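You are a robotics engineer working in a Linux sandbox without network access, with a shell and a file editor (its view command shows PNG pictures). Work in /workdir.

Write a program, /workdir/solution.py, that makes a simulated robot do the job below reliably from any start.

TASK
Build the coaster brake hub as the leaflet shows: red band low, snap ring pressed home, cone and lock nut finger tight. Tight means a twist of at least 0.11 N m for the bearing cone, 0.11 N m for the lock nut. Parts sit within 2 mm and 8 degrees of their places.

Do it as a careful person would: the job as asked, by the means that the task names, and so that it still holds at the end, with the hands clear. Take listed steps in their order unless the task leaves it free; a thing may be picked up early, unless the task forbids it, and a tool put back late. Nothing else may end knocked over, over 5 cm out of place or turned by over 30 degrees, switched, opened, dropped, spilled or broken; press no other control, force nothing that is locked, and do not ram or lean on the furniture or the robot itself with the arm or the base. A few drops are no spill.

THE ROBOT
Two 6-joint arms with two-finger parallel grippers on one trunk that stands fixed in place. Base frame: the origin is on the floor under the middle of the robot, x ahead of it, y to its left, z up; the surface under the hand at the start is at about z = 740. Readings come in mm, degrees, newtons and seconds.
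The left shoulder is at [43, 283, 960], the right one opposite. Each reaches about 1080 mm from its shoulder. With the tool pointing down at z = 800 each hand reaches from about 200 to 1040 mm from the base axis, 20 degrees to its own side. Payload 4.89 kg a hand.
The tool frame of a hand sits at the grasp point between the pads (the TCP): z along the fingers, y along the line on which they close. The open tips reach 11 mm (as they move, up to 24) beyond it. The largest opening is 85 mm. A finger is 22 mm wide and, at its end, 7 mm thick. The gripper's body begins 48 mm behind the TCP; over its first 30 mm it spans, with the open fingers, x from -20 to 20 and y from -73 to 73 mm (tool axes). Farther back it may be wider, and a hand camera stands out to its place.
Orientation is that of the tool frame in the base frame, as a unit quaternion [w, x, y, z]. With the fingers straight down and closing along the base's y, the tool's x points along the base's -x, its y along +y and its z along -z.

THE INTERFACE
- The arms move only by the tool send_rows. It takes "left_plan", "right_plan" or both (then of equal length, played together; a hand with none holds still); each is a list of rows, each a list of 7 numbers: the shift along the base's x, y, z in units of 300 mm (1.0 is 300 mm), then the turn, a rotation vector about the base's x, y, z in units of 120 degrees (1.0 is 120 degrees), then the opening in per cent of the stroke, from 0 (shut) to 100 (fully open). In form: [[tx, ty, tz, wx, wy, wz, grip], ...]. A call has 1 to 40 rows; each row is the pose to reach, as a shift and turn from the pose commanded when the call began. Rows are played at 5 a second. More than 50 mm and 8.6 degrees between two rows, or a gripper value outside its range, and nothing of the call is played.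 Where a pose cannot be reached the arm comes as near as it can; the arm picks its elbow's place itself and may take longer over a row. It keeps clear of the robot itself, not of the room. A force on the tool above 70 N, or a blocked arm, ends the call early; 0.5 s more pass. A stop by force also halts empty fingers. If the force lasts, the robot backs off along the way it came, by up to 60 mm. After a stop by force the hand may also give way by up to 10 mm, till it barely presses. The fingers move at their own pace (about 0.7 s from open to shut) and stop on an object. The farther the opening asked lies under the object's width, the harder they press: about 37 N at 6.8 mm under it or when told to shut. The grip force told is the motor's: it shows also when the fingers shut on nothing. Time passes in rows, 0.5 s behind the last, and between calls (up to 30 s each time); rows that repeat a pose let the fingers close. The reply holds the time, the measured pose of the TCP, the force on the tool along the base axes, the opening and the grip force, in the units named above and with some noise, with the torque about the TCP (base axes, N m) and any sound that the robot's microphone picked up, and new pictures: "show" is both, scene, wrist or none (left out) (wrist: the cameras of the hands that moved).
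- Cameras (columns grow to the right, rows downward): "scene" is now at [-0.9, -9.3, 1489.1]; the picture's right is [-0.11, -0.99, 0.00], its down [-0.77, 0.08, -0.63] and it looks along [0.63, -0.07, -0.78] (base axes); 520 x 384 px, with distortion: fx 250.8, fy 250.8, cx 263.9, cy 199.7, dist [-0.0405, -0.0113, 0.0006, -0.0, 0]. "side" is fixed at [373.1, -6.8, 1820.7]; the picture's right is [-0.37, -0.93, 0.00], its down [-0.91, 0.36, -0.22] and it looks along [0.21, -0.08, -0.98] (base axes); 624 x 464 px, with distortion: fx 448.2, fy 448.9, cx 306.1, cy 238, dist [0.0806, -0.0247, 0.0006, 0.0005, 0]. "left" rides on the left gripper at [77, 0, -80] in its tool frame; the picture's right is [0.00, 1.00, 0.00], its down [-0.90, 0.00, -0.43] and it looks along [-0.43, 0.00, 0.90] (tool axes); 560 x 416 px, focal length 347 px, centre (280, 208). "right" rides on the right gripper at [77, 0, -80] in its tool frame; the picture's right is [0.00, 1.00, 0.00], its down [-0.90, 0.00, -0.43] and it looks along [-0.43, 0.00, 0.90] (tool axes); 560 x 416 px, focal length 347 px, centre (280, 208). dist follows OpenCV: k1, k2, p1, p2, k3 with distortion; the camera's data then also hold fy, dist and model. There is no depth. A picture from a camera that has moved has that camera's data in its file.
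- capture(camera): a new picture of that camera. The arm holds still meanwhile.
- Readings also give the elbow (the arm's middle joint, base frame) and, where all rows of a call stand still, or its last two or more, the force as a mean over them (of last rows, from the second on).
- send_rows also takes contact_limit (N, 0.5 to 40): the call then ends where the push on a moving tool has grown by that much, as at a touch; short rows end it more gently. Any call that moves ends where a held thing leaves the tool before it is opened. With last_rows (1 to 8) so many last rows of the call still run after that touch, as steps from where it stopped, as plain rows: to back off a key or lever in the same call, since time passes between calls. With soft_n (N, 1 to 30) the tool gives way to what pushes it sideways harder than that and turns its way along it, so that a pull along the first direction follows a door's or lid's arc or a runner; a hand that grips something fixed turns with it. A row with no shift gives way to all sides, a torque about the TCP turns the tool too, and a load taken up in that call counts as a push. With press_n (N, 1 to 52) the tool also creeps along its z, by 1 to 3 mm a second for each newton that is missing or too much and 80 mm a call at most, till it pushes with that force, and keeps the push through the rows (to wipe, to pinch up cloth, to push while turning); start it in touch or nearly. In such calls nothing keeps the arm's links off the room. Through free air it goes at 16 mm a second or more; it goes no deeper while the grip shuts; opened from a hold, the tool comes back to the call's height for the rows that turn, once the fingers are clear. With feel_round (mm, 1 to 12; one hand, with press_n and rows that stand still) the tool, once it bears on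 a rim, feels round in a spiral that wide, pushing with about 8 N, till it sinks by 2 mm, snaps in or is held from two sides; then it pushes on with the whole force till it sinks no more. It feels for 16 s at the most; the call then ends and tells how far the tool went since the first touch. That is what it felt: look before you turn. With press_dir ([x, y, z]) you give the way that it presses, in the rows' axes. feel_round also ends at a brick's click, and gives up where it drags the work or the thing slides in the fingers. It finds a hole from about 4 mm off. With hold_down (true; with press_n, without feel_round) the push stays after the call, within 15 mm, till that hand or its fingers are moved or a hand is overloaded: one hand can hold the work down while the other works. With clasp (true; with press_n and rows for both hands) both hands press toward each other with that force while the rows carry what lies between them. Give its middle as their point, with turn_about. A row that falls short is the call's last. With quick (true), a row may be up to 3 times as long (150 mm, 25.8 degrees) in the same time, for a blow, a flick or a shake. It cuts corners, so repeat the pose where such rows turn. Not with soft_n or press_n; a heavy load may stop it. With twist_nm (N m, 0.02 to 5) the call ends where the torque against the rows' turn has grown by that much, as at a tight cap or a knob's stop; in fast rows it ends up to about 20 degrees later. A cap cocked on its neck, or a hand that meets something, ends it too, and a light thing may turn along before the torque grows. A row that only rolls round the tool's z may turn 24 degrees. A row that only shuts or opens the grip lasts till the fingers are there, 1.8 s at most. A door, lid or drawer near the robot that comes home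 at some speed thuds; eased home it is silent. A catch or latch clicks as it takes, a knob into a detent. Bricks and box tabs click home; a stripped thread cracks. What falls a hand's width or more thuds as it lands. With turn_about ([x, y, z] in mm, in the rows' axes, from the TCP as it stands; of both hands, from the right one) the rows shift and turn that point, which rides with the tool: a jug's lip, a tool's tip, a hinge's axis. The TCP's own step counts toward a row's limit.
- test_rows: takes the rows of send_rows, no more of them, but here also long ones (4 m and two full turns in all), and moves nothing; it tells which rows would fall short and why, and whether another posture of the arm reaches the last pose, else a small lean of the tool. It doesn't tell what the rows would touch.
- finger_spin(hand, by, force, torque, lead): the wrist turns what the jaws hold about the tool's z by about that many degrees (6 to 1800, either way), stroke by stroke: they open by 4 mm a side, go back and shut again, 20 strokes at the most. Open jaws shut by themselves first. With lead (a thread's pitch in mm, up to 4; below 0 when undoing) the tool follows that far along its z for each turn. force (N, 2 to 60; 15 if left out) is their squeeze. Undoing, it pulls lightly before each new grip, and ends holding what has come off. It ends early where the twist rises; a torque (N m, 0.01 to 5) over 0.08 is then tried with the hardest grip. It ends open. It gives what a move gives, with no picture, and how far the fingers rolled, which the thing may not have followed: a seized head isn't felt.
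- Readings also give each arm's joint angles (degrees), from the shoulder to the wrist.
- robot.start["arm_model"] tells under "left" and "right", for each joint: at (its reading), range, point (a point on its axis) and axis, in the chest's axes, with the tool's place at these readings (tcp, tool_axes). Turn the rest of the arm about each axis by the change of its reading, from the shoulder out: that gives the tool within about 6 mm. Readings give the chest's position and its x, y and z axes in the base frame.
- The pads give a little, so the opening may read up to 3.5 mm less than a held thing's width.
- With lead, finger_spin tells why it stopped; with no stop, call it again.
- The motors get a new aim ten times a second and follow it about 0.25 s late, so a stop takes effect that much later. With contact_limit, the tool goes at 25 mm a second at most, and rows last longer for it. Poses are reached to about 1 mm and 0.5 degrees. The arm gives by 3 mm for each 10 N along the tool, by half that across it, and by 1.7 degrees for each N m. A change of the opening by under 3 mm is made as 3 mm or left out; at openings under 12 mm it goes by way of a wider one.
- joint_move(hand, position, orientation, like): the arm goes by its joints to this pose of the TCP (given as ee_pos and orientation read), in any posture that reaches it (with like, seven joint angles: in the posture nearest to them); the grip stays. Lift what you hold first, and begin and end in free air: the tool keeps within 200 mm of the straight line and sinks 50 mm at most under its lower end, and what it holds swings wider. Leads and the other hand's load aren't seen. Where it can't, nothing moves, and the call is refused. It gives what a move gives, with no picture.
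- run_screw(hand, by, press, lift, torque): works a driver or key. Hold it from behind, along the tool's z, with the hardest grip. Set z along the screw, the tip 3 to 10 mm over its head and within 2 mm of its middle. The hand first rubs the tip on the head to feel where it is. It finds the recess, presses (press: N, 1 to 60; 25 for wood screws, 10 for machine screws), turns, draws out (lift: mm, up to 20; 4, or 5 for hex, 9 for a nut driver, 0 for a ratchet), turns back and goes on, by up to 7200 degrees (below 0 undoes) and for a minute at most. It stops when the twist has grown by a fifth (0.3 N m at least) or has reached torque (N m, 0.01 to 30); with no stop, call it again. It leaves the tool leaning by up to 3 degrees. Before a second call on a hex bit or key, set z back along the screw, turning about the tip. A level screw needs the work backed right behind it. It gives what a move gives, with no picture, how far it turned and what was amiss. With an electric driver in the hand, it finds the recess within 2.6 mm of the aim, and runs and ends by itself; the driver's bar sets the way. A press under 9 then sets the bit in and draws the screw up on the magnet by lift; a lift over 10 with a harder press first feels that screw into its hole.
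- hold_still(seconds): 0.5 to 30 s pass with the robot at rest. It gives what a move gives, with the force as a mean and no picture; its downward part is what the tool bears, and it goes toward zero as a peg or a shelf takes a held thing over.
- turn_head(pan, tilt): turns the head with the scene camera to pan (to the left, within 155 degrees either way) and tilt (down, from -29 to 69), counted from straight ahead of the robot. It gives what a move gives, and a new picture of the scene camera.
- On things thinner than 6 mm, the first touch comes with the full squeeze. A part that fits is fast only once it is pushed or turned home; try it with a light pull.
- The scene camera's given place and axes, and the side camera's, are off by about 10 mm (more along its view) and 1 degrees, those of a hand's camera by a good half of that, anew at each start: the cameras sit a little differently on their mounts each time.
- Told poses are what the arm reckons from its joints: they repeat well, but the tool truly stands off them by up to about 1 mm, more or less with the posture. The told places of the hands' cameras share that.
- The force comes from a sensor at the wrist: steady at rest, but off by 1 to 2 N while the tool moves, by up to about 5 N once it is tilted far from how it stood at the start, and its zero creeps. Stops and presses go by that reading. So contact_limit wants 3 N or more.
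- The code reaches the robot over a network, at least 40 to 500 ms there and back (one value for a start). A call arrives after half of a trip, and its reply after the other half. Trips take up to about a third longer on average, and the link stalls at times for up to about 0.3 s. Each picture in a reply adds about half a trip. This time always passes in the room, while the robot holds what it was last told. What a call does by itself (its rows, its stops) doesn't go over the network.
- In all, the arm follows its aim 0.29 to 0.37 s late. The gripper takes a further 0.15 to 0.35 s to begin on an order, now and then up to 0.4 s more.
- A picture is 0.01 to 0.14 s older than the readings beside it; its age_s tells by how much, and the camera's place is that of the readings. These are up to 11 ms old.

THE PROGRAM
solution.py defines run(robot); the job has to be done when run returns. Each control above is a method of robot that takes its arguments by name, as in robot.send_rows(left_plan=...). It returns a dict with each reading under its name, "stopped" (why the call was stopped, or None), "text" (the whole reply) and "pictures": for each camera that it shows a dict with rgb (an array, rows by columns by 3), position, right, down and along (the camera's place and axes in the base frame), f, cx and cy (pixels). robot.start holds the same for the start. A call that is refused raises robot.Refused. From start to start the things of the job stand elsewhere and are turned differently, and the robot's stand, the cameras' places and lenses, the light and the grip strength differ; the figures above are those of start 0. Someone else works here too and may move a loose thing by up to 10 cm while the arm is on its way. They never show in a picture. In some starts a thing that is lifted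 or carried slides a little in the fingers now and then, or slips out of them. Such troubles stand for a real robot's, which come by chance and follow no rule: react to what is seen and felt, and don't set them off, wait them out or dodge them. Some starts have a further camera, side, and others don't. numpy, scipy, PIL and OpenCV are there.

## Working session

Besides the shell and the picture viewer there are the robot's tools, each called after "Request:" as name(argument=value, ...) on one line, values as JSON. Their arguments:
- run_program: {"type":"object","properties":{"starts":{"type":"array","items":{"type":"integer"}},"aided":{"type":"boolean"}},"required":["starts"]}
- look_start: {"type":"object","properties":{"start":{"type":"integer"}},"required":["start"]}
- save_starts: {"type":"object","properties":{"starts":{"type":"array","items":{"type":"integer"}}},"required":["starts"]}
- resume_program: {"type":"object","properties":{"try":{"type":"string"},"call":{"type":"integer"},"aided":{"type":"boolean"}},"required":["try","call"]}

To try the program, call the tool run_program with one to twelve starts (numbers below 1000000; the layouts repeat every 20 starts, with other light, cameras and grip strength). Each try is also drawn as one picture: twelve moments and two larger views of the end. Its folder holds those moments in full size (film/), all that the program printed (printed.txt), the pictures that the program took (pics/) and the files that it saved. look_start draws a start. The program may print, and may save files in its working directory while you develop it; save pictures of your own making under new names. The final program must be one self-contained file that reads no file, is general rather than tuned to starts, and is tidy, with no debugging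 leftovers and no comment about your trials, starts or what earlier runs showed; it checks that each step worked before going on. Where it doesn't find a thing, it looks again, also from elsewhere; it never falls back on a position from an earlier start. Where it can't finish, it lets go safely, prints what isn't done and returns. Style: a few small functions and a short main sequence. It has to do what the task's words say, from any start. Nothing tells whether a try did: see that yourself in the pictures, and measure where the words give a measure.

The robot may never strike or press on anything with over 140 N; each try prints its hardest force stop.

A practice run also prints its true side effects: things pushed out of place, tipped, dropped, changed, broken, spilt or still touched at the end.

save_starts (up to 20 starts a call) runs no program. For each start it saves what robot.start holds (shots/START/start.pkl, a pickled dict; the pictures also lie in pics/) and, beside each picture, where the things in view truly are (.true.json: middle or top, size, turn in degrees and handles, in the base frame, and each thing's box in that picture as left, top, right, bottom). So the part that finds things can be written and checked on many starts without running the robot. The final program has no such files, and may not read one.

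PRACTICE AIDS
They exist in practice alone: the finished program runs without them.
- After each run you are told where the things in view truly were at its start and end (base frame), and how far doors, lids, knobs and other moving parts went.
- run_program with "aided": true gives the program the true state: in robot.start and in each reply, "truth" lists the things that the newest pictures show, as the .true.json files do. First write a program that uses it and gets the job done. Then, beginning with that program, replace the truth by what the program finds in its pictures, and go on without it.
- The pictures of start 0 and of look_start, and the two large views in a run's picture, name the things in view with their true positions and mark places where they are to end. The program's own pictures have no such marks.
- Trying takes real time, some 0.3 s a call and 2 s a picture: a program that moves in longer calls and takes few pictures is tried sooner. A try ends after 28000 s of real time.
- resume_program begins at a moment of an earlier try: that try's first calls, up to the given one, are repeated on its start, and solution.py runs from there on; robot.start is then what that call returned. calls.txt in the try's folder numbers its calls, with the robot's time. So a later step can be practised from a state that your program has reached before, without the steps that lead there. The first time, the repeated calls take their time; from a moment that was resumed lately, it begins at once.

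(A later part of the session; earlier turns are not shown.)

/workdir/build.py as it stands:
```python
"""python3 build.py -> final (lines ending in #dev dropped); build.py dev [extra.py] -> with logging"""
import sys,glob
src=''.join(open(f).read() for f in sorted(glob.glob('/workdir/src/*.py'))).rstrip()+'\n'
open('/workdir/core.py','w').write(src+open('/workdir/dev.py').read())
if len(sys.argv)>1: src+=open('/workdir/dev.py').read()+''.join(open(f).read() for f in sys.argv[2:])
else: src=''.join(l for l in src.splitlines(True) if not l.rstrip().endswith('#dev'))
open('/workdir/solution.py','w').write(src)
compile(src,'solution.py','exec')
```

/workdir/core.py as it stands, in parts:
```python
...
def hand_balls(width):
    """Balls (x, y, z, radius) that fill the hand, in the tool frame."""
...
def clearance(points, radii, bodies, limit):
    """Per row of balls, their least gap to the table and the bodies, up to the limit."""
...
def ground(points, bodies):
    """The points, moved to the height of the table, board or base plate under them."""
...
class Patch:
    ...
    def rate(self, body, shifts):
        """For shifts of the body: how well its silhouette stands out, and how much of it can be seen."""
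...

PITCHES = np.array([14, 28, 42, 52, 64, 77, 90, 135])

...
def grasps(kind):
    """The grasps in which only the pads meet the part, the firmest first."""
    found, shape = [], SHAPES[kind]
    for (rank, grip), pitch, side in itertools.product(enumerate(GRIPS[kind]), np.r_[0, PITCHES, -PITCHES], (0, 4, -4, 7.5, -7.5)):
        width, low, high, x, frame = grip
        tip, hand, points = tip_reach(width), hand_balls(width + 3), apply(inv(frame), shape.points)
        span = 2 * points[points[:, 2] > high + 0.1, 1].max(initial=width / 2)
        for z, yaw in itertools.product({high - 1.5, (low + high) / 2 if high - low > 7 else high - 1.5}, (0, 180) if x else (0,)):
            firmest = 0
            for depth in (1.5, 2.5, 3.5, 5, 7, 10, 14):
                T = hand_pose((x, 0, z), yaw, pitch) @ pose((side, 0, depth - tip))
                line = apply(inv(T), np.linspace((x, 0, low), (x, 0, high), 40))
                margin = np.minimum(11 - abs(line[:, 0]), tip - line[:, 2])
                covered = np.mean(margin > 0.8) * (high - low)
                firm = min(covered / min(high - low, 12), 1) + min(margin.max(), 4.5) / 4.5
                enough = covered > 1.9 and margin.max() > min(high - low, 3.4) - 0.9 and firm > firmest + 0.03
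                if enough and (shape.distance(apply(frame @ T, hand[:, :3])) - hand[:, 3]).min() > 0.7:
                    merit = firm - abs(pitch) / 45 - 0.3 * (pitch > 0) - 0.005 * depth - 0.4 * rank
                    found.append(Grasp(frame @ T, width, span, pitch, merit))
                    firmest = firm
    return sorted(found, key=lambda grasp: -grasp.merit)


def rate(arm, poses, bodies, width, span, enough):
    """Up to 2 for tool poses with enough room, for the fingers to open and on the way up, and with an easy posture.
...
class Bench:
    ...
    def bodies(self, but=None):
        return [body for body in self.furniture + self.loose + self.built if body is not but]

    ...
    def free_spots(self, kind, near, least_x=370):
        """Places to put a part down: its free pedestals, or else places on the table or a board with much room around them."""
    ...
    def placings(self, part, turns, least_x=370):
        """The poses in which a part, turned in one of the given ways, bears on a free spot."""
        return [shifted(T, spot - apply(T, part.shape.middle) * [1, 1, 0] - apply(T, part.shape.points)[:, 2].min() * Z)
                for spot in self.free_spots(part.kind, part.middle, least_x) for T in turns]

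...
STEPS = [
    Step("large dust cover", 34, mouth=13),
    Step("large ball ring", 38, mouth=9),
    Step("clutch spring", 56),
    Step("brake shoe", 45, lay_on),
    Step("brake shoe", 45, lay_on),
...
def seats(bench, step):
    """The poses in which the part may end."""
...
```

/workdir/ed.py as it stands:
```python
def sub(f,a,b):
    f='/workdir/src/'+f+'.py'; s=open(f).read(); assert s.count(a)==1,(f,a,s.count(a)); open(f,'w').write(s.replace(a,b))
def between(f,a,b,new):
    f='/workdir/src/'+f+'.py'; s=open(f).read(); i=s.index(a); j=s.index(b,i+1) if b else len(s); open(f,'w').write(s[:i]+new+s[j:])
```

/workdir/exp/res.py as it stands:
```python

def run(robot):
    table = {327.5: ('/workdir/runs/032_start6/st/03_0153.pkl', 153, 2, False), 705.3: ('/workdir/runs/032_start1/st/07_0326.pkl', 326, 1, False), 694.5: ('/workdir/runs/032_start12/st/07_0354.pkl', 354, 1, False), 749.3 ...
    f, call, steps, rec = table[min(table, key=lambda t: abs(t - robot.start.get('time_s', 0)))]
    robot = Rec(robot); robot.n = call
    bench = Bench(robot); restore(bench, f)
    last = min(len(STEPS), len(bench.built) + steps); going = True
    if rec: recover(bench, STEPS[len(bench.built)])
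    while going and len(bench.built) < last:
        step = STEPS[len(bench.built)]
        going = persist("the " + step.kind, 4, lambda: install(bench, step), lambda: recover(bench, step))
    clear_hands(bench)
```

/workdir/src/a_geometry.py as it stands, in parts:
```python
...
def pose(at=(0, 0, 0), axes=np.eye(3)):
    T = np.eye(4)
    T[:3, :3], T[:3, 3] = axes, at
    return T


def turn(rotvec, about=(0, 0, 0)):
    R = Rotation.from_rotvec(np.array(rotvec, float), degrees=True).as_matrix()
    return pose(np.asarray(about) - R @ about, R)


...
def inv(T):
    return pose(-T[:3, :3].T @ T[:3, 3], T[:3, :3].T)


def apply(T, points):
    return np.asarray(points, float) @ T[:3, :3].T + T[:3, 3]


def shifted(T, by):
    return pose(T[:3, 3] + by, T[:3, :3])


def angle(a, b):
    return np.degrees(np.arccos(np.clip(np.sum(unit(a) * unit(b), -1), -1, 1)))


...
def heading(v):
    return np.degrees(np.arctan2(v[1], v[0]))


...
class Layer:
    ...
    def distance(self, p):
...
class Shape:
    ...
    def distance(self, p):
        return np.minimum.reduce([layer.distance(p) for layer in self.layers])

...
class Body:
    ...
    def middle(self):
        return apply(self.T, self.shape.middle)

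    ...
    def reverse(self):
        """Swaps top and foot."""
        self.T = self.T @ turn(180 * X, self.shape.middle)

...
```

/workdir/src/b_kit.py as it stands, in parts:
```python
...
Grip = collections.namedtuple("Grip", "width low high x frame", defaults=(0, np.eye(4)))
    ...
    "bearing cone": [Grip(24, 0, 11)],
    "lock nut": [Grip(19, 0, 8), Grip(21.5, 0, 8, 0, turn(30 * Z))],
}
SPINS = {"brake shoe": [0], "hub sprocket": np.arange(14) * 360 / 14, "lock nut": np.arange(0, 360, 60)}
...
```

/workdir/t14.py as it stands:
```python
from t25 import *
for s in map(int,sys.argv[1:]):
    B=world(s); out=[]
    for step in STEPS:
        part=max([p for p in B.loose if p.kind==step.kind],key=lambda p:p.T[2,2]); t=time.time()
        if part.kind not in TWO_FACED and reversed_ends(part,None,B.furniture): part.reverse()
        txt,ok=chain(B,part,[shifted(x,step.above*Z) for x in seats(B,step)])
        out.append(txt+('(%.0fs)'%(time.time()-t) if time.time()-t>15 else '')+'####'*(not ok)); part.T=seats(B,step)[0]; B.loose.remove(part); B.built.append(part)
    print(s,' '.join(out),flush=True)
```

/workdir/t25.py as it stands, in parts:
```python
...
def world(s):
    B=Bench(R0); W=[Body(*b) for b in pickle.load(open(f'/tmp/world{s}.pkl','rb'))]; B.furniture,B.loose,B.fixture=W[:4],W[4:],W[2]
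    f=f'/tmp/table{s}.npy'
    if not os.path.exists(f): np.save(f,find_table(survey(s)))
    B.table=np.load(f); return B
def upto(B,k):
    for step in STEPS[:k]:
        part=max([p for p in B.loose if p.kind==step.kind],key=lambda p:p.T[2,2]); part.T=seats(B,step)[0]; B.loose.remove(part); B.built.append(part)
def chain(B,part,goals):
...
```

```bash
cd /workdir; cat > e7.py <<'E'
from ed import *
sub('f_plan','(0, 180) if x else (0,)','(0, 180) if kind == "brake shoe" else (0,)')
E
python3 e7.py; python3 build.py dev; ls /tmp/world*.pkl | wc -l; time python3 t14.py 26 33; cat dev.py; cat off.py
```

```text
20
26 l-28 l-28 r-28 <r-64 w32 90->0 tool 27/64>l-14 <drag 45 tilt 0><r42 w26 89->89 tool 38/62><r-42 w32 90->0 tool 48/42>l-14(15s) r-28 r0 l0 l0 l0 l0 l0 l0 l0 r0
33 l-28 l-28 l-28 r-28 <drag 45 tilt 0><r-52 w26 90->89 tool 52/52><r42 w32 89->0 tool 48/42>r-14(23s) r-28 r0 l0 r0 l0 l0 l0 l0 r0 r0

# ---------------------------------------------------------------- dev only
import pickle, time, os, sys
np.set_printoptions(precision=2, suppress=True, linewidth=160)
REC = []
def note(*a): print(*(['[%d]' % REC[0].n] if REC else []), *a, flush=True, file=REC[0].notes if REC else None)
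class Rec:
    def __init__(s, robot):
        s.robot, s.start, s.Refused, s.n, s.last = robot, robot.start, robot.Refused, 0, robot.start
        s.log = open('log.txt', 'w'); s.notes = open('notes.txt', 'w'); s.t0 = time.time(); REC.append(s)
    def __getattr__(s, name):
        def call(**kw):
            r = getattr(s.robot, name)(**kw); s.n += 1
            side = kw.get('hand') or kw.get('camera') or ('left' if 'left_plan' in kw else 'right')
            if 'left_ee_pos' in r: s.last = r
            a = {k: (len(v) if k.endswith('_plan') else v) for k, v in kw.items()}
            extra = [l for l in r['text'].split('\n') if not l.startswith(('left_', 'right_', 'chest', 'head', 'time_s', 'left joints', 'right joints'))]
            print(s.n, '%.0f' % (time.time() - s.t0), r.get('time_s'), name, a, *[r.get(side + k) for k in ('_ee_pos', '_width', '_contact_force', '_moment')], ' | '.join(extra)[:600], file=s.log, flush=True)
            if name == 'capture':
                s.__dict__['truth'] = r.get('truth')
                pic = dict(r['pictures'][kw['camera']]); pic.update(side=side, width=s.last.get(side + '_width'), truth=r.get('truth'), n=s.n)
                pic['rgb'] = cv2.imencode('.png', pic['rgb'][..., ::-1])[1]
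                os.makedirs('pk', exist_ok=True); pickle.dump(pic, open('pk/%04d.pkl' % s.n, 'wb'))
            return r
        return call
def true_state(bench, part):
    ts = bench.arms[0].robot.robot.capture(camera='scene').get('truth') if bench.arms[0].robot.start.get('truth') else None
    if ts is not None: bench.arms[0].robot.n += 1
    return [(t['centre'], t['yaw'], t['tilt'], t['foot_top_z']) for t in ts or [] if t['name'] == part.kind and np.linalg.norm(t['centre'] - part.middle) < 60]
def dump(bench, tag):
    d = dict(bench.__dict__); os.makedirs('st', exist_ok=True)
    d['arms'] = [{k: v for k, v in a.__dict__.items() if k not in ('robot', 'reply', 'held', 'heights')} for a in bench.arms]
    for k in ('furniture', 'loose', 'built'): d[k] = [(b.kind, b.T) for b in d[k]]
    d['fixture'] = bench.fixture.T
    pickle.dump(d, open('st/%s_%04d.pkl' % (tag, REC[0].n), 'wb'))
def restore(bench, f):
    d = pickle.load(open(f, 'rb'))
    for a, x in zip(bench.arms, d.pop('arms')): a.__dict__.update(x)
    for k in ('furniture', 'loose', 'built'): d[k] = [Body(*b) for b in d[k]]
    d['fixture'] = next(b for b in d['furniture'] if b.kind == 'fixture')
    bench.__dict__.update(d)
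def true_held(arm, view, part):
    return [(np.array(t['centre']) - part.middle, t['tilt']) for t in getattr(arm.robot, 'truth', None) or [] if t['name'] == part.kind and np.linalg.norm(t['centre'] - part.middle) < 30]
from core import *
import pickle,glob,json,os,re,time
from mont import mont
np.set_printoptions(precision=2, suppress=True, linewidth=160)
class FakeArm:
    def __init__(s,side): s.side=side; s.mount=np.zeros(6); s.bias=np.zeros(3); s.width=85; s.held=None; s.sign=1 if side=='left' else -1
def loadpic(f):
    p=pickle.load(open(f,'rb')); p['rgb']=cv2.imdecode(p['rgb'],1)[...,::-1]; return p
def mounts(d):
    m={}
    for l in open(d+('/notes.txt' if os.path.exists(d+'/notes.txt') else '/printed.txt')):
        r=re.match(r'(?:\[\d+\] )?(left|right) [^\[]*\[(.*)\]',l)
        if r and len(r[2].split())==6: m[r[1]]=np.array(r[2].split(),float)
    return m
def views(d,side=None,lo=0,hi=1e9,mount=None):
    arms={s:FakeArm(s) for s in ('left','right')}
    for s,m in (mount or mounts(d)).items(): arms[s].mount=m
    out=[]
    for f in sorted(glob.glob(d+'/pk/*.pkl')):
        if not lo<=int(f[-8:-4])<=hi: continue
        p=loadpic(f)
        if p['side'] in arms and side in (None,p['side']):
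            a=arms[p['side']]; a.width=p['width']; v=View(p,a); v.n=p['n']; v.truth=p['truth']; out.append(v)
    return out
def truth(s):
    T={}
    for f in glob.glob(f'/workdir/shots/{s%20}/pics/*.true.json'):
        for t in json.load(open(f))['things']: T[(t['name'],tuple(t['centre']))]=t
    return list(T.values())
def bgr(v,gamma=1): return np.clip(255*(v.rgb[...,::-1]/255.)**gamma,0,255).astype(np.uint8).copy()
def draw(v,bodies,at=None,half=60,sc=3,gamma=0.7,others=()):
    im=bgr(v,gamma)
    c=v.project(bodies[0].middle if at is None else np.array(at,float)) if half else np.array([280,208])
    hx,hy=(half,half) if half else (280,208)
    o=np.round(c-[hx,hy]); M=np.array([[sc,0,(0.5-o[0])*sc-0.5],[0,sc,(0.5-o[1])*sc-0.5]])
    im=cv2.warpAffine(im,M,(int(2*hx*sc),int(2*hy*sc)),flags=cv2.INTER_CUBIC)
    for b in bodies:
        p,t=b.shape.edges(apply(inv(b.T),v.eye)); p=apply(b.T,p); ok=~b.hides(p,v.eye)
        for o_ in list(others)+v.fingers: ok&=~o_.hides(p,v.eye)
        for u in v.project(p[ok])@M[:,:2].T+M[:,2]:
            if abs(u).max()<5000: cv2.circle(im,tuple(np.int32(u*16)),12,(255,0,255),-1,cv2.LINE_AA,4)
    return im
def rundir(s): return f'/workdir/runs/008_start{s}' if s<20 else f'/workdir/runs/021_start{s}' if s<32 else f'/workdir/runs/022_start{s}'
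def truth_run(s):
    T={}
    for f in sorted(glob.glob(rundir(s)+'/pk/*.pkl')):
        for t in pickle.load(open(f,'rb'))['truth'] or []: T[(t['name'],tuple(t['centre']))]=t
    return list(T.values()) or truth(s)
NAMES={'hub parts board':'parts board'}
def truth_bodies(s):
    out=[]
    for t in truth_run(s):
        k=NAMES.get(t['name'],t['name'])
        if k not in SHAPES: continue
        T=turn((t['yaw']+90*(k=='brake shoe'))*Z); b=Body(k,T); b.T=shifted(T,t['centre']-b.middle); b.T[2,3]=t['foot_top_z'][0]; b.tilt=t['tilt']; b.t=t; out.append(b)
    return out
def silh(b,v):
    c=v.project(b.middle); r=int(b.shape.radius*v.focal/np.linalg.norm(b.middle-v.eye)*1.5)+2
    u=np.stack(np.meshgrid(np.arange(-r,r+1),np.arange(-r,r+1)),-1).reshape(-1,2)+np.int32(c)
    u=u[v.inside(u)]
    m=np.zeros(v.rgb.shape[:2],np.uint8)
    if len(u):
        P=v.eye+v.rays(u)*(np.linalg.norm(b.middle-v.eye)+b.shape.radius*1.3); h=b.hides(P,v.eye)
        for f in v.fingers: h&=~f.hides(P,v.eye)
        m[u[h,1],u[h,0]]=1
    return m
def survey(s):
    V=views(rundir(s))
    for side in ('left','right'):
        VV=[v for v in V if v.arm.side==side]; VV[0].arm.table_tint=table_tint(VV)
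    return V
def showmat(v):
    M=v.materials; col={'table':(60,120,60),'wood':(120,180,200),'steel':(255,120,120),'brass':(0,255,255),'copper':(0,0,255)}
    return np.uint8(sum(M[k][...,None]*np.array(c) for k,c in col.items()))
def state(d,n):
    """bench state dumped last before call n"""
    f=max([f for f in glob.glob(d+'/st/*') if int(f[-8:-4])<=n],key=lambda f:int(f[-8:-4]))
    class R0: start=pickle.load(open('/workdir/shots/0/start.pkl','rb')); Refused=KeyError
    B=Bench(R0); restore(B,f); B.fixture=next(b for b in B.furniture if b.kind=='fixture'); return B
def pics(d,B,lo,hi):
    out=[]
    for f in sorted(glob.glob(d+'/pk/*.pkl')):
        if lo<=int(f[-8:-4])<=hi:
            p=loadpic(f)
            if p['side']!='scene':
                a=B.arms[p['side']=='right']; a.bias=a.bias*[1,1,0]; a.width=p['width']; v=View(p,a); v.n=p['n']; v.truth=p['truth']; out.append(v)
    return out
def notes(d,word): return [(int(l[1:l.index(']')]),l) for l in open(d+'/notes.txt') if word in l and l[0]=='[']
real	1m31.256s
user	1m30.008s
sys	0m0.267s
```

```bash
cd /workdir; cat > t29.py <<'E'
from t25 import *
for kind in ('lock nut','bearing cone'):
    G=grasps(kind)
    print(kind,len(G),collections.Counter((g.pitch,g.width) for g in G))
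B=world(20); upto(B,14); part=B.loose[0]; print(part.kind,part.middle)
part.T=pose((600,100,740))@turn(10*Z); print(ground(part.middle,B.furniture), [round(b.distance(part.middle[None])[0]) for b in B.furniture])
spots=B.free_spots(part.kind,part.middle); print(spots)
part.T=pose(spots[0])@turn(10*Z); part.reverse()
print(chain(B,part,[shifted(x,7.3*Z) for x in seats(B,STEPS[14])]))
part.T=pose(spots[0])@turn(10*Z); part.reverse()
for g in grasps('lock nut'):
    T=part.T@g.T
    print(g.pitch,g.width,round(g.merit,2),round(angle(T[:3,2],-Z)),'room %.1f'%clearance(apply(T,hand_balls(g.width)[:,:3])[None],hand_balls(g.width)[:,3],[],20)[0], inv(g.T)[:3,3].round(1)) if abs(g.pitch)>100 else None
E
python3 t29.py
```

```text
lock nut 667 Counter({(np.int64(0), 19): 50, (np.int64(-14), 19): 48, (np.int64(14), 19): 48, (np.int64(-28), 19): 46, (np.int64(28), 19): 46, (np.int64(-42), 19): 42, (np.int64(42), 19): 42, (np.int64(-52), 19): 31, (np.int64(52), 19): 31, (np.int64(-64), 19): 30, (np.int64(64), 19): 30, (np.int64(-135), 19): 28, (np.int64(135), 19): 28, (np.int64(-77), 19): 27, (np.int64(77), 19): 27, (np.int64(0), 21.5): 20, (np.int64(-90), 19): 20, (np.int64(90), 19): 20, (np.int64(-90), 21.5): 20, (np.int64(90), 21.5): 10, (np.int64(-14), 21.5): 4, (np.int64(-28), 21.5): 4, (np.int64(-42), 21.5): 4, (np.int64(-52), 21.5): 2, (np.int64(28), 21.5): 2, (np.int64(-77), 21.5): 2, (np.int64(42), 21.5): 2, (np.int64(-64), 21.5): 1, (np.int64(52), 21.5): 1, (np.int64(77), 21.5): 1})
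bearing cone 672 Counter({(np.int64(0), 24): 60, (np.int64(-14), 24): 56, (np.int64(14), 24): 56, (np.int64(-28), 24): 54, (np.int64(28), 24): 54, (np.int64(-42), 24): 45, (np.int64(42), 24): 45, (np.int64(-52), 24): 37, (np.int64(52), 24): 37, (np.int64(-135), 24): 31, (np.int64(135), 24): 31, (np.int64(-77), 24): 30, (np.int64(77), 24): 30, (np.int64(-64), 24): 29, (np.int64(64), 24): 29, (np.int64(-90), 24): 24, (np.int64(90), 24): 24})
lock nut [ 494.54 -512.95  762.  ]
[599.81  99.97 752.  ] [-4, 420, 172, 224]
[array([ 708., -114.,  740.]), array([396., -75., 740.]), array([591., 393., 740.]), array([708., 393., 740.])]
('<drag 25 tilt 0><drag 25 tilt 0><drag 25 tilt 0><drag 25 tilt 0><drag 25 tilt 0><drag 25 tilt 0><drag 25 tilt 0>LOOP', False)
-135 19 -1.01 45 room -7.5 [-4.6  0.  17.3]
-135 19 -1.01 45 room -10.3 [-8.6  0.  17.3]
-135 19 -1.01 45 room -4.7 [-0.6  0.  17.3]
-135 19 -1.01 45 room -2.2 [ 2.9  0.  17.3]
-135 19 -1.04 45 room -5.7 [-2.8  0.  18. ]
-135 19 -1.04 45 room -8.5 [-6.8  0.  18. ]
-135 19 -1.04 45 room -2.9 [ 1.2  0.  18. ]
-135 19 -1.04 45 room -0.4 [ 4.7  0.  18. ]
-135 19 -1.06 45 room -13.5 [-10.3   0.   14.5]
-135 19 -1.08 45 room -6.8 [-4.6  0.  18.3]
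-135 19 -1.08 45 room -3.9 [-0.6  0.  18.3]
-135 19 -1.08 45 room -1.5 [ 2.9  0.  18.3]
-135 19 -1.12 45 room -12.1 [-10.3   0.   16.5]
-135 19 -1.15 45 room -9.6 [-8.6  0.  18.3]
-135 19 -1.21 45 room -5.0 [-2.8  0.  19. ]
-135 19 -1.21 45 room -7.8 [-6.8  0.  19. ]
-135 19 -1.21 45 room -2.2 [ 1.2  0.  19. ]
-135 19 -1.21 45 room 0.3 [ 4.7  0.  19. ]
-135 19 -1.31 45 room -11.0 [-10.3   0.   18. ]
135 19 -1.31 45 room -7.5 [ 4.6  0.  17.3]
135 19 -1.31 45 room -4.7 [ 0.6  0.  17.3]
135 19 -1.31 45 room -10.3 [ 8.6  0.  17.3]
135 19 -1.31 45 room -2.2 [-2.9  0.  17.3]
135 19 -1.34 45 room -5.7 [ 2.8  0.  18. ]
135 19 -1.34 45 room -2.9 [-1.2  0.  18. ]
135 19 -1.34 45 room -8.5 [ 6.8  0.  18. ]
135 19 -1.34 45 room -0.4 [-4.7  0.  18. ]
135 19 -1.36 45 room -13.5 [10.3  0.  14.5]
135 19 -1.38 45 room -6.8 [ 4.6  0.  18.3]
135 19 -1.38 45 room -3.9 [ 0.6  0.  18.3]
135 19 -1.38 45 room -1.5 [-2.9  0.  18.3]
-135 19 -1.38 45 room -16.0 [-12.1   0.   12.8]
135 19 -1.42 45 room -12.1 [10.3  0.  16.5]
-135 19 -1.42 45 room -1.4 [ 1.2  0.  20. ]
-135 19 -1.42 45 room 1.0 [ 4.7  0.  20. ]
-135 19 -1.42 45 room -4.3 [-2.8  0.  20. ]
-135 19 -1.44 45 room -14.6 [-12.1   0.   14.8]
135 19 -1.45 45 room -9.6 [ 8.6  0.  18.3]
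-135 19 -1.45 45 room -7.1 [-6.8  0.  20. ]
135 19 -1.51 45 room -5.0 [ 2.8  0.  19. ]
135 19 -1.51 45 room -2.2 [-1.2  0.  19. ]
135 19 -1.51 45 room -7.8 [ 6.8  0.  19. ]
135 19 -1.51 45 room 0.3 [-4.7  0.  19. ]
-135 19 -1.57 45 room -10.3 [-10.3   0.   19. ]
-135 19 -1.6 45 room -13.5 [-12.1   0.   16.3]
135 19 -1.61 45 room -11.0 [10.3  0.  18. ]
135 19 -1.68 45 room -16.0 [12.1  0.  12.8]
-135 19 -1.7 45 room -12.8 [-12.1   0.   17.3]
135 19 -1.72 45 room -1.4 [-1.2  0.  20. ]
135 19 -1.72 45 room 1.0 [-4.7  0.  20. ]
135 19 -1.72 45 room -4.3 [ 2.8  0.  20. ]
135 19 -1.74 45 room -14.6 [12.1  0.  14.8]
135 19 -1.75 45 room -7.1 [ 6.8  0.  20. ]
135 19 -1.87 45 room -10.3 [10.3  0.  19. ]
135 19 -1.9 45 room -13.5 [12.1  0.  16.3]
135 19 -2.0 45 room -12.8 [12.1  0.  17.3]
```

```bash
cd /workdir; cat > e7.py <<'E'
from ed import *
sub('b_kit','Grip(21.5, 0, 8, 0, turn(30 * Z))','Grip(22, 0, 8, 0, turn(30 * Z))')
sub('f_plan','77, 90, 135])','77, 90, 135, 150])')
E
python3 e7.py; python3 build.py dev; python3 t29.py | head -6 | cut -c1-900
```

```text
lock nut 1290 Counter({(np.int64(0), 19): 50, (np.int64(0), 22): 50, (np.int64(-14), 19): 48, (np.int64(14), 19): 48, (np.int64(-14), 22): 47, (np.int64(-28), 19): 46, (np.int64(28), 19): 46, (np.int64(14), 22): 46, (np.int64(-28), 22): 45, (np.int64(28), 22): 45, (np.int64(-42), 19): 42, (np.int64(42), 19): 42, (np.int64(-42), 22): 39, (np.int64(42), 22): 37, (np.int64(-150), 19): 34, (np.int64(150), 19): 34, (np.int64(-150), 22): 33, (np.int64(-52), 19): 31, (np.int64(52), 19): 31, (np.int64(-52), 22): 31, (np.int64(-64), 19): 30, (np.int64(64), 19): 30, (np.int64(-64), 22): 30, (np.int64(150), 22): 30, (np.int64(52), 22): 29, (np.int64(64), 22): 29, (np.int64(-135), 19): 28, (np.int64(135), 19): 28, (np.int64(-77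), 19): 27, (np.int64(77), 19): 27, (np.int64(-77), 22): 27, (np.int64(-135), 22): 26, (np.int64(135), 22): 25, (np.int64(-90), 19): 20, (np.int64(90), 19): 20, (np.int64(-90)
bearing cone 748 Counter({(np.int64(0), 24): 60, (np.int64(-14), 24): 56, (np.int64(14), 24): 56, (np.int64(-28), 24): 54, (np.int64(28), 24): 54, (np.int64(-42), 24): 45, (np.int64(42), 24): 45, (np.int64(-150), 24): 38, (np.int64(150), 24): 38, (np.int64(-52), 24): 37, (np.int64(52), 24): 37, (np.int64(-135), 24): 31, (np.int64(135), 24): 31, (np.int64(-77), 24): 30, (np.int64(77), 24): 30, (np.int64(-64), 24): 29, (np.int64(64), 24): 29, (np.int64(-90), 24): 24, (np.int64(90), 24): 24})
lock nut [ 494.54 -512.95  762.  ]
[599.81  99.97 752.  ] [-4, 420, 172, 224]
[array([ 708., -114.,  740.]), array([396., -75., 740.]), array([591., 393., 740.]), array([708., 393., 740.])]
('<drag 25 tilt 0><drag 25 tilt 0><drag 25 tilt 0><drag 25 tilt 0><drag 25 tilt 0><drag 25 tilt 0><drag 25 tilt 0>LOOP', False)Exception ignored on flushing sys.stdout:
BrokenPipeError: [Errno 32] Broken pipe
```

```bash
cd /workdir; cat > t29.py <<'E'
from t25 import *
B=world(20); upto(B,14); part=B.loose[0]
part.T=pose((600,100,740))
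spots=B.free_spots(part.kind,part.middle); print(spots)
part.T=pose(spots[2])@turn(10*Z); part.reverse()
spins=np.array([turn(a*Z) for a in SPINS[part.kind]]); bodies=B.bodies(part)
yaws = [turn(a * Z) for a in range(0, 360, 30)]
lying = [turn(90 * Y) @ turn(a*Z) for a in range(0,360,15)]
goals=np.array(B.placings(part, [yaw @ T for yaw in yaws[5:8] for T in lying], 520))
for g in grasps('lock nut'):
    if abs(g.pitch)>100:
      for arm in B.arms[:1]:
        r=rate(arm,part.T@spins@g.T,bodies,g.width,g.span,4.5)
        if r.max()>-50:
            m=[rate(arm,goals@spins[k]@g.T,bodies,g.width,g.span,1.5).max() for k in range(6)]
            print(g.pitch,g.width,r.round(1),np.round(m,1), inv(g.T)[:3,3].round(1))
E
python3 t29.py | head -30
```

```text
[array([ 708., -114.,  740.]), array([396., -75., 740.]), array([591., 393., 740.]), array([708., 393., 740.])]
-135 19 [-99.    0.8   0.9 -99.    0.8   0.7] [-99. -99. -99. -99. -99. -99.] [ 4.7  0.  19. ]
-135 19 [-99.    0.9   1.1 -99.    1.    0.9] [-99. -99. -99. -99. -99. -99.] [ 4.7  0.  20. ]
135 19 [-99.    0.8   1.1   1.1   0.4   0.8] [-99. -99. -99. -99. -99. -99.] [-4.7  0.  19. ]
-150 19 [-99.    1.    1.1   1.    1.    0.9] [-99. -99. -99. -99. -99. -99.] [ 5.5  0.  18.4]
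-135 22 [  0.  -99.   -0.2 -99.    0.9  -0.2] [-99. -99. -99. -99. -99. -99.] [ 4.7 -0.  18.9]
135 19 [-99.    0.9   1.2   1.3   0.6   1. ] [-99. -99. -99. -99. -99. -99.] [-4.7  0.  20. ]
-150 19 [-99.    1.1   1.3   1.2   1.2   1.1] [-99. -99. -99. -99. -99. -99.] [ 5.5  0.  19.4]
-135 22 [  0.2 -99.    0.  -99.    1.   -0.1] [-99. -99. -99. -99. -99. -99.] [ 4.7 -0.  19.9]
150 19 [-99.    0.9   1.1   1.2   0.9   1. ] [-99. -99. -99. -99. -99. -99.] [-5.5  0.  18.4]
135 22 [-99.    1.    1.1   1.  -99.   -0.4] [-99. -99. -99. -99. -99. -99.] [-4.7  0.  18.9]
-150 22 [0.6 1.  1.1 1.  1.  0.4] [-99. -99. -99. -99. -99. -99.] [ 5.5  0.  18.3]
150 19 [-99.    1.1   1.3   1.4   1.1   1.2] [-99. -99. -99. -99. -99. -99.] [-5.5  0.  19.4]
135 22 [-99.    1.2   1.3   1.2 -99.   -0.2] [-99. -99. -99. -99. -99. -99.] [-4.7  0.  19.9]
-150 22 [0.8 1.2 1.3 1.2 1.2 0.6] [-99. -99. -99. -99. -99. -99.] [ 5.5 -0.  19.3]
150 22 [0.8 1.1 1.2 1.1 0.8 0.8] [-99. -99. -99. -99. -99. -99.] [-5.5 -0.  18.3]
150 22 [0.9 1.3 1.4 1.3 1.  1. ] [-99. -99. -99. -99. -99. -99.] [-5.5  0.  19.3]
```

```bash
cd /workdir; cat > e7.py <<'E'
from ed import *
between('g_bench','        lying = [turn(-heading(part.T[:3, 2]) * Z)','            way = goals and plan','''        if part.kind == "brake shoe" and part.T[2, 0] > 0.5:
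            lying = [yaw @ turn(90 * Y) @ turn(roll * Z) for yaw in yaws for roll in (-76, 76, -52, 52)]
        elif part.T[2, 2] < -0.5:
            lying = [yaw @ turn(90 * Y) @ spin for yaw in yaws[3:10] for spin in spins]
        else:
            lying = [yaw @ turn(-heading(part.T[:3, 2]) * Z) @ pose(axes=part.T[:3, :3]) for yaw in yaws[5:8] if part.T[2, 2] < 0.7]
        for goals in (self.placings(part, yaws), self.placings(part, [yaw @ turn(13 * Y) @ spin for yaw in yaws for spin in spins]),
                      self.placings(part, lying, 520)):
''')
E
python3 e7.py; cat ed.py; sed -n '/def way_to_stand/,/def drag/p' src/g_bench.py; python3 build.py dev; cat > t29.py <<'E'
from t25 import *
for k in (14,13):
    B=world(20); upto(B,k); part=[p for p in B.loose if p.kind==STEPS[k].kind][0]
    part.T=pose((600,100,740))
    spots=B.free_spots(part.kind,part.middle); print(spots)
    for sp in spots:
        part.T=pose(sp)@turn(10*Z); part.reverse(); t=time.time()
        print(chain(B,part,[shifted(x,7.3*Z) for x in seats(B,STEPS[k])]),time.time()-t)
E
python3 t29.py
```

```text
def sub(f,a,b):
    f='/workdir/src/'+f+'.py'; s=open(f).read(); assert s.count(a)==1,(f,a,s.count(a)); open(f,'w').write(s.replace(a,b))
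def between(f,a,b,new):
    f='/workdir/src/'+f+'.py'; s=open(f).read(); i=s.index(a); j=s.index(b,i+1) if b else len(s); open(f,'w').write(s[:i]+new+s[j:])
    def way_to_stand(self, part):
        """A way to stand a part up on a free spot or, failing that, to lay it down there so that this can be done next; or None."""
        spins = [turn(a * Z) for a in ((0, 180) if part.kind == "brake shoe" else range(0, 360, 15))]
        yaws = [turn(a * Z) for a in range(0, 360, 30)]
        if part.kind == "brake shoe" and part.T[2, 0] > 0.5:
            lying = [yaw @ turn(90 * Y) @ turn(roll * Z) for yaw in yaws for roll in (-76, 76, -52, 52)]
        elif part.T[2, 2] < -0.5:
            lying = [yaw @ turn(90 * Y) @ spin for yaw in yaws[3:10] for spin in spins]
        else:
            lying = [yaw @ turn(-heading(part.T[:3, 2]) * Z) @ pose(axes=part.T[:3, :3]) for yaw in yaws[5:8] if part.T[2, 2] < 0.7]
        for goals in (self.placings(part, yaws), self.placings(part, [yaw @ turn(13 * Y) @ spin for yaw in yaws for spin in spins]),
                      self.placings(part, lying, 520)):
            way = goals and plan(self.arms, part, goals, self.bodies(but=part))
            if way:
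                return way
        return None

    def drag(self, part):
[array([ 708., -114.,  740.]), array([396., -75., 740.]), array([591., 393., 740.]), array([708., 393., 740.])]
('<drag 25 tilt 0><drag 25 tilt 0><drag 25 tilt 0><drag 25 tilt 0><drag 25 tilt 0><drag 25 tilt 0><drag 25 tilt 0>LOOP', False) 55.834442377090454
('<drag 25 tilt 0><drag 25 tilt 0><drag 25 tilt 0><drag 25 tilt 0><drag 25 tilt 0><drag 25 tilt 0><drag 25 tilt 0>LOOP', False) 72.01881694793701
('<drag 25 tilt 0><drag 25 tilt 0><drag 25 tilt 0><drag 25 tilt 0><drag 25 tilt 0><drag 25 tilt 0><drag 25 tilt 0>LOOP', False) 36.04935002326965
('<drag 25 tilt 0><drag 25 tilt 0><drag 25 tilt 0><drag 25 tilt 0><drag 25 tilt 0><drag 25 tilt 0><drag 25 tilt 0>LOOP', False) 29.930185079574585
[array([ 708., -114.,  740.]), array([396., -75., 740.]), array([591., 393., 740.]), array([708., 393., 740.])]
('<r-135 w24 179->89 tool 45/45><r-52 w24 89->0 tool 38/52>r0', True) 15.563098430633545
('<l-135 w24 179->89 tool 45/45><r-42 w24 89->0 tool 48/42>r0', True) 14.05468463897705
('<l-135 w24 179->89 tool 45/45><r-42 w24 89->0 tool 48/42>r0', True) 12.576888799667358
('<l-135 w24 179->89 tool 45/45><r-42 w24 89->0 tool 48/42>r0', True) 11.104306697845459
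```

```bash
cd /workdir; cat > e7.py <<'E'
from ed import *
sub('f_plan','77, 90, 135, 150])','77, 90, 135])')
sub('g_bench','''        for goals in (self.placings(part, yaws), self.placings(part, [yaw @ turn(13 * Y) @ spin for yaw in yaws for spin in spins]),
                      self.placings(part, lying, 520)):
''','''        leaning, lying = [yaw @ turn(13 * Y) @ spin for yaw in yaws for spin in spins], self.placings(part, lying, 520)
        for goals in (self.placings(part, yaws), self.placings(part, leaning), lying, [shifted(T, 4 * Z) for T in lying]):
''')
E
python3 e7.py; python3 build.py dev; sed -i 's/for k in (14,13)/for k in (14,)/; s/for sp in spots:/for sp in spots[1:3]:/' t29.py; python3 t29.py
```

```text
[array([ 708., -114.,  740.]), array([396., -75., 740.]), array([591., 393., 740.]), array([708., 393., 740.])]
('<r-135 w19 179->89 tool 45/45><r-52 w19 89->0 tool 38/52>r0', True) 10.262664556503296
('<l-135 w19 179->89 tool 45/45><r-42 w19 89->0 tool 48/42>r0', True) 8.035274982452393
```

```bash
cd /workdir; ls runs/039_start13/st | tail -12 | tr '\n' ' '; python3 res.py 039_start13:633:2
```

```text
08_0468.pkl 09_0495.pkl 10_0524.pkl 11_0563.pkl 12_0599.pkl 13_0633.pkl 13_0762.pkl 13_0869.pkl 13_0962.pkl 13_1065.pkl 13_1166.pkl 13_1260.pkl 039_start13 call 633 1344.6 13_0633.pkl
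```

Request:
resume_program(try="039_start13", call=633, aided=true)

```text
start 13: the program ran to its end; ended at 2382 s after 270 calls; force stops 0; side effects: none; picture: runs/041_start13/film.png
truly, at the start (base frame, mm): large dust cover middle [570.0, 109.0, 764.0], turned -80.0 degrees; large ball ring middle [555.0, 198.0, 765.0], turned -80.0 degrees; clutch spring middle [432.0, 95.0, 747.0], turned 43.0 degrees; brake shoe middle [536.0, -104.0, 759.0], turned -10.0 degrees; brake shoe middle [478.0, -361.0, 747.0], turned -78.0 degrees; clutch cone middle [748.0, -127.0, 752.0], turned -164.0 degrees; hub shell middle [636.0, -347.0, 787.0], turned -38.0 degrees; large ball ring middle [723.0, 221.0, 765.0], turned -80.0 degrees; driver middle [440.0, -233.0, 760.0], turned -60.0 degrees; small dust cover middle [629.0, 297.0, 763.0], turned -80.0 degrees; hub sprocket middle [663.0, 125.0, 765.0], turned -80.0 degrees; small ball ring middle [643.0, 213.0, 764.0], turned -80.0 degrees; snap ring middle [540.0, 281.0, 764.0], turned -80.0 degrees; bearing cone middle [779.0, -328.0, 745.0], turned 172.0 degrees; lock nut middle [540.0, -387.0, 762.0], turned -88.0 degrees; hub parts board middle [625.0, -319.0, 754.0], turned -88.0 degrees
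truly, at the end (base frame, mm): large dust cover middle [550.0, -60.0, 776.0], turned -105.0 degrees; large ball ring middle [551.0, -60.0, 781.0], turned -167.0 degrees; brake shoe middle [541.0, -60.0, 798.0], turned 89.0 degrees; clutch cone middle [550.0, -61.0, 822.0], turned -118.0 degrees; hub shell middle [551.0, -61.0, 813.0], turned -5.0 degrees; large ball ring middle [551.0, -61.0, 847.0], turned -125.0 degrees; driver middle [551.0, -60.0, 844.0], turned -33.0 degrees; small dust cover middle [551.0, -60.0, 855.0], turned -27.0 degrees; hub sprocket middle [551.0, -61.0, 858.0], turned -154.0 degrees; small ball ring middle [551.0, -61.0, 863.0], turned 28.0 degrees; snap ring middle [548.0, -62.0, 864.0], turned -101.0 degrees; bearing cone middle [550.0, -60.0, 872.0], turned -57.0 degrees; lock nut middle [550.0, -60.0, 882.0], turned -60.0 degrees
Trouble with the bearing cone: the bearing cone does not take the thread this way up.
Trouble with the bearing cone: the right arm was stopped: stopped in row 6 (right hand): the held thing left the tool; the commanded pose is now the measured one.
```

```bash
cd /workdir; ls runs | tail -3; cat runs/041_start13/printed.txt | head; grep -v '  seat \|wiggle' runs/041_start13/notes.txt | cut -c1-200
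```

```text
039_start5
040_start13
041_start13
Trouble with the bearing cone: the bearing cone does not take the thread this way up.
Trouble with the bearing cone: the right arm was stopped: stopped in row 6 (right hand): the held thing left the tool; the commanded pose is now the measured one.
[633] STEP 13 bearing cone t=1345
[640]   inspect 1.55 [ 779.45 -329.2   745.5 ] [ 0.51 -0.27  0.  ] tilt 0.0 yaw -2 ['1.51/0', '1.23/3', '1.22/4', '1.22/4']
[640]   plan right pitch 0 width 24 held [ 0.    0.   28.12] yaws -2 30 tilts 0 0 [550.3  -60.96 872.  ]
[643]   hover [1.   0.79] [ 0.07 -0.02  0.  ]
[645]    sink  -0.2 [-0.1  0.5 -0.1]
[646]    sink  -0.0 [-0.1  0.2 -0.1]
[647]   grip 24.9 [ 0.25 -0.18 -0.22] [-0.14  0.34 -0.11]
[650]   in hand 0.55 (slid 0.62) [ 1.47 -0.06  0.02] [ 0.01 -0.03  0.  ] width 24.9  [(array([ 0.68,  1.03, -1.41]), 179)]
[651]    settle 0.35 [ 0.24  0.03 27.17]
[652]    sink  the force on the tool changed 26.3 [-0.2  0.3 -0.5]
[657]    sink  0.8 [ 0.1  0.5 -0.1]
[664]    sink  -0.4 [ 0.1 -0.1  0. ]
[665]    settle 0.45 [ 0.27  0.26 -0.42]
[666]    spin [-0.03  0.56 -0.32] 37.7 None ['fingers rolled: 900.0']
[669]    sink  0.7 [ 0.2  0.4 -0.8]
[669]    settle 0.35 [-0.03 -0.24  0.68]
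[670]    spin [-0.43  0.06  1.88] 37.7 None ['fingers rolled: 900.0']
[673]    sink  -0.0 [ 0.1  0.4 -0.8]
[677]    settle 0.6 [ 0.37  0.36 -0.02]
[678]    spin [0.27 0.76 1.18] 37.7 None ['fingers rolled: 900.0']
[681]    sink  -0.0 [ 0.1  0.4 -0.2]
[681]    settle 0.35 [ 0.17 -0.24 -0.02]
[682]    spin [-0.43  0.46  0.98] 37.7 None ['fingers rolled: 900.0']
[686]    sink  -0.6 [-0.3  0.5 -0.8]
[691]    settle 0.6 [0.37 0.36 9.39]
[692]    sink  1.2 [0.1 0.6 2.5]
[692]    top -1.3
[692] TROUBLE the bearing cone does not take the thread this way up
[740] STEP 13 bearing cone t=1781
[740]   plan right pitch -135 width 24 held [ 0.11  0.   18.73] yaws -15 0 tilts 45 45 [ 674.5  -387.    763.98]
[743]   hover [0.12 0.15] [-0.12 -0.21  0.  ]
[745]    sink  -0.2 [-0.6  0.8  0.9]
[746]    sink  0.2 [-0.5  0.8  0.7]
[747]   grip 24.9 [ 0.43  0.05 -0.02] [-0.47  1.09  0.68]
[749] TROUBLE the right arm was stopped: stopped in row 6 (right hand): the held thing left the tool; the commanded pose is now the measured one
[798]   found bearing cone 1.54 [456.21 -42.8  745.5 ] tilt 0
[798] STEP 13 bearing cone t=1888
[802]   inspect 1.54 [456.18 -42.43 745.5 ] [-0.02  0.38  0.  ] tilt 0.0 yaw 0 ['1.50/0', '1.21/7', '1.18/8', '1.15/12']
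[802]   plan right pitch 0 width 24 held [ 0.    0.   28.12] yaws 30 0 tilts 0 0 [550.3  -60.96 872.  ]
[805]   hover [1.  0.8] [-0.39 -0.25  0.  ]
[807]    sink  -0.3 [ 0.2  0.  -0.1]
[808]    sink  -0.3 [0.2 0.3 0.3]
[809]   grip 24.9 [-0.23 -0.22 -0.52] [0.18 0.38 0.45]
[812]   in hand 0.54 (slid 0.54) [-0.58 -0.14 -0.02] [-0.03 -0.04  0.  ] width 24.9  [(array([-0.37,  0.92,  0.67]), 0)]
[814]    settle 0.45 [ 0.13  0.34 27.21]
[815]    sink  -0.1 [-1.1 -0.7  0.7]
[821]    sink  0.2 [0.1 0.6 0.2]
[825]    settle 0.6 [-0.43 -0.04  0.28]
[826]    spin [ 0.47  0.36 -1.62] 37.7 None ['fingers rolled: 900.0']
[829]    sink  0.2 [-0.1  0.5  0.3]
[832]    settle 0.55 [ 0.27 -0.44 -0.02]
[833]    spin [ 0.07  0.86 -1.72] 37.7 the twist at the wrist rose to the torque asked for ['fingers rolled: 538.0']
[836]    sink  -0.4 [0.  0.8 0. ]
[836]    settle 0.35 [-0.23  0.16 -0.42]
[837]    spin [-0.33  0.66 -0.12] 37.7 the twist at the wrist rose to the torque asked for ['fingers rolled: 1.0']
[841]    sink  0.7 [ 0.3  0.8 -0.2]
[844]    settle 0.5 [ 0.47  0.06 10.49]
[845]    sink : the force on the tool change 2.1 [0.1 0.5 0.5]
[845]    top -0.4
[848] STEP 14 lock nut t=2118
[853]   inspect 1.47 [ 539.97 -387.97  762.  ] [ 0.37 -0.21  0.  ] tilt 0.0 yaw -56 ['1.46/0', '1.26/0', '1.26/0', '1.25/0']
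[853]   plan right pitch 0 width 19 held [ 4.   -0.   27.37] yaws 4 30 tilts 0 0 [550.3  -60.96 885.  ]
[856]   hover [1.   0.64] [-0.03  0.01  0.  ]
[858]    sink  -0.2 [0.1 0.7 0.5]
[859]    sink  -0.1 [0.1 1.2 0.3]
[860]   grip 19.1 [-0.07  0.59 -0.27] [0.31 0.99 0.12]
[863]   in hand 0.67 (slid 0.67) [-0.32  0.04 -0.01] [ 0.01 -0.01  0.02] width 19.1  [(array([0.14, 0.89, 0.86]), 0)]
[866]    settle 0.5 [-0.13 -0.41 14.91]
[867]    sink  the force on the tool changed -0.2 [0.2 0.9 0.1]
[873]    sink  -0.3 [0.3 0.4 0.3]
[873]    settle 0.35 [ 0.17  0.06 -0.27]
[874]    spin [-0.03  0.46 -1.67] 29.3 None ['fingers rolled: 900.0']
[877]    sink  -0.5 [0.6 0.8 0.3]
[877]    settle 0.35 [-0.23 -0.24 -0.47]
[878]    spin [-0.43  0.46 -3.67] 29.3 None ['fingers rolled: 900.0']
[881]    sink  -0.7 [0.  0.6 0.3]
[882]    settle 0.45 [-0.33 -0.24 -0.57]
[883]    spin [ 0.27  0.76 -1.77] 29.3 the twist at the wrist rose to the torque asked for ['fingers rolled: 342.0']
[885]    sink  0.2 [-0.3  0.5  0.1]
[885]    settle 0.35 [ 0.07 -0.34  0.23]
[886]    spin [-0.53  0.36  0.43] 29.3 the twist at the wrist rose to the torque asked for ['fingers rolled: 1.0']
[890]    sink  0.2 [-0.1  0.7  0.3]
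[894]    settle 0.55 [-0.33 -0.44 10.09]
[895]    sink : the force on the tool change 2.0 [0.1 0.9 1.1]
[895]    top -0.5
```

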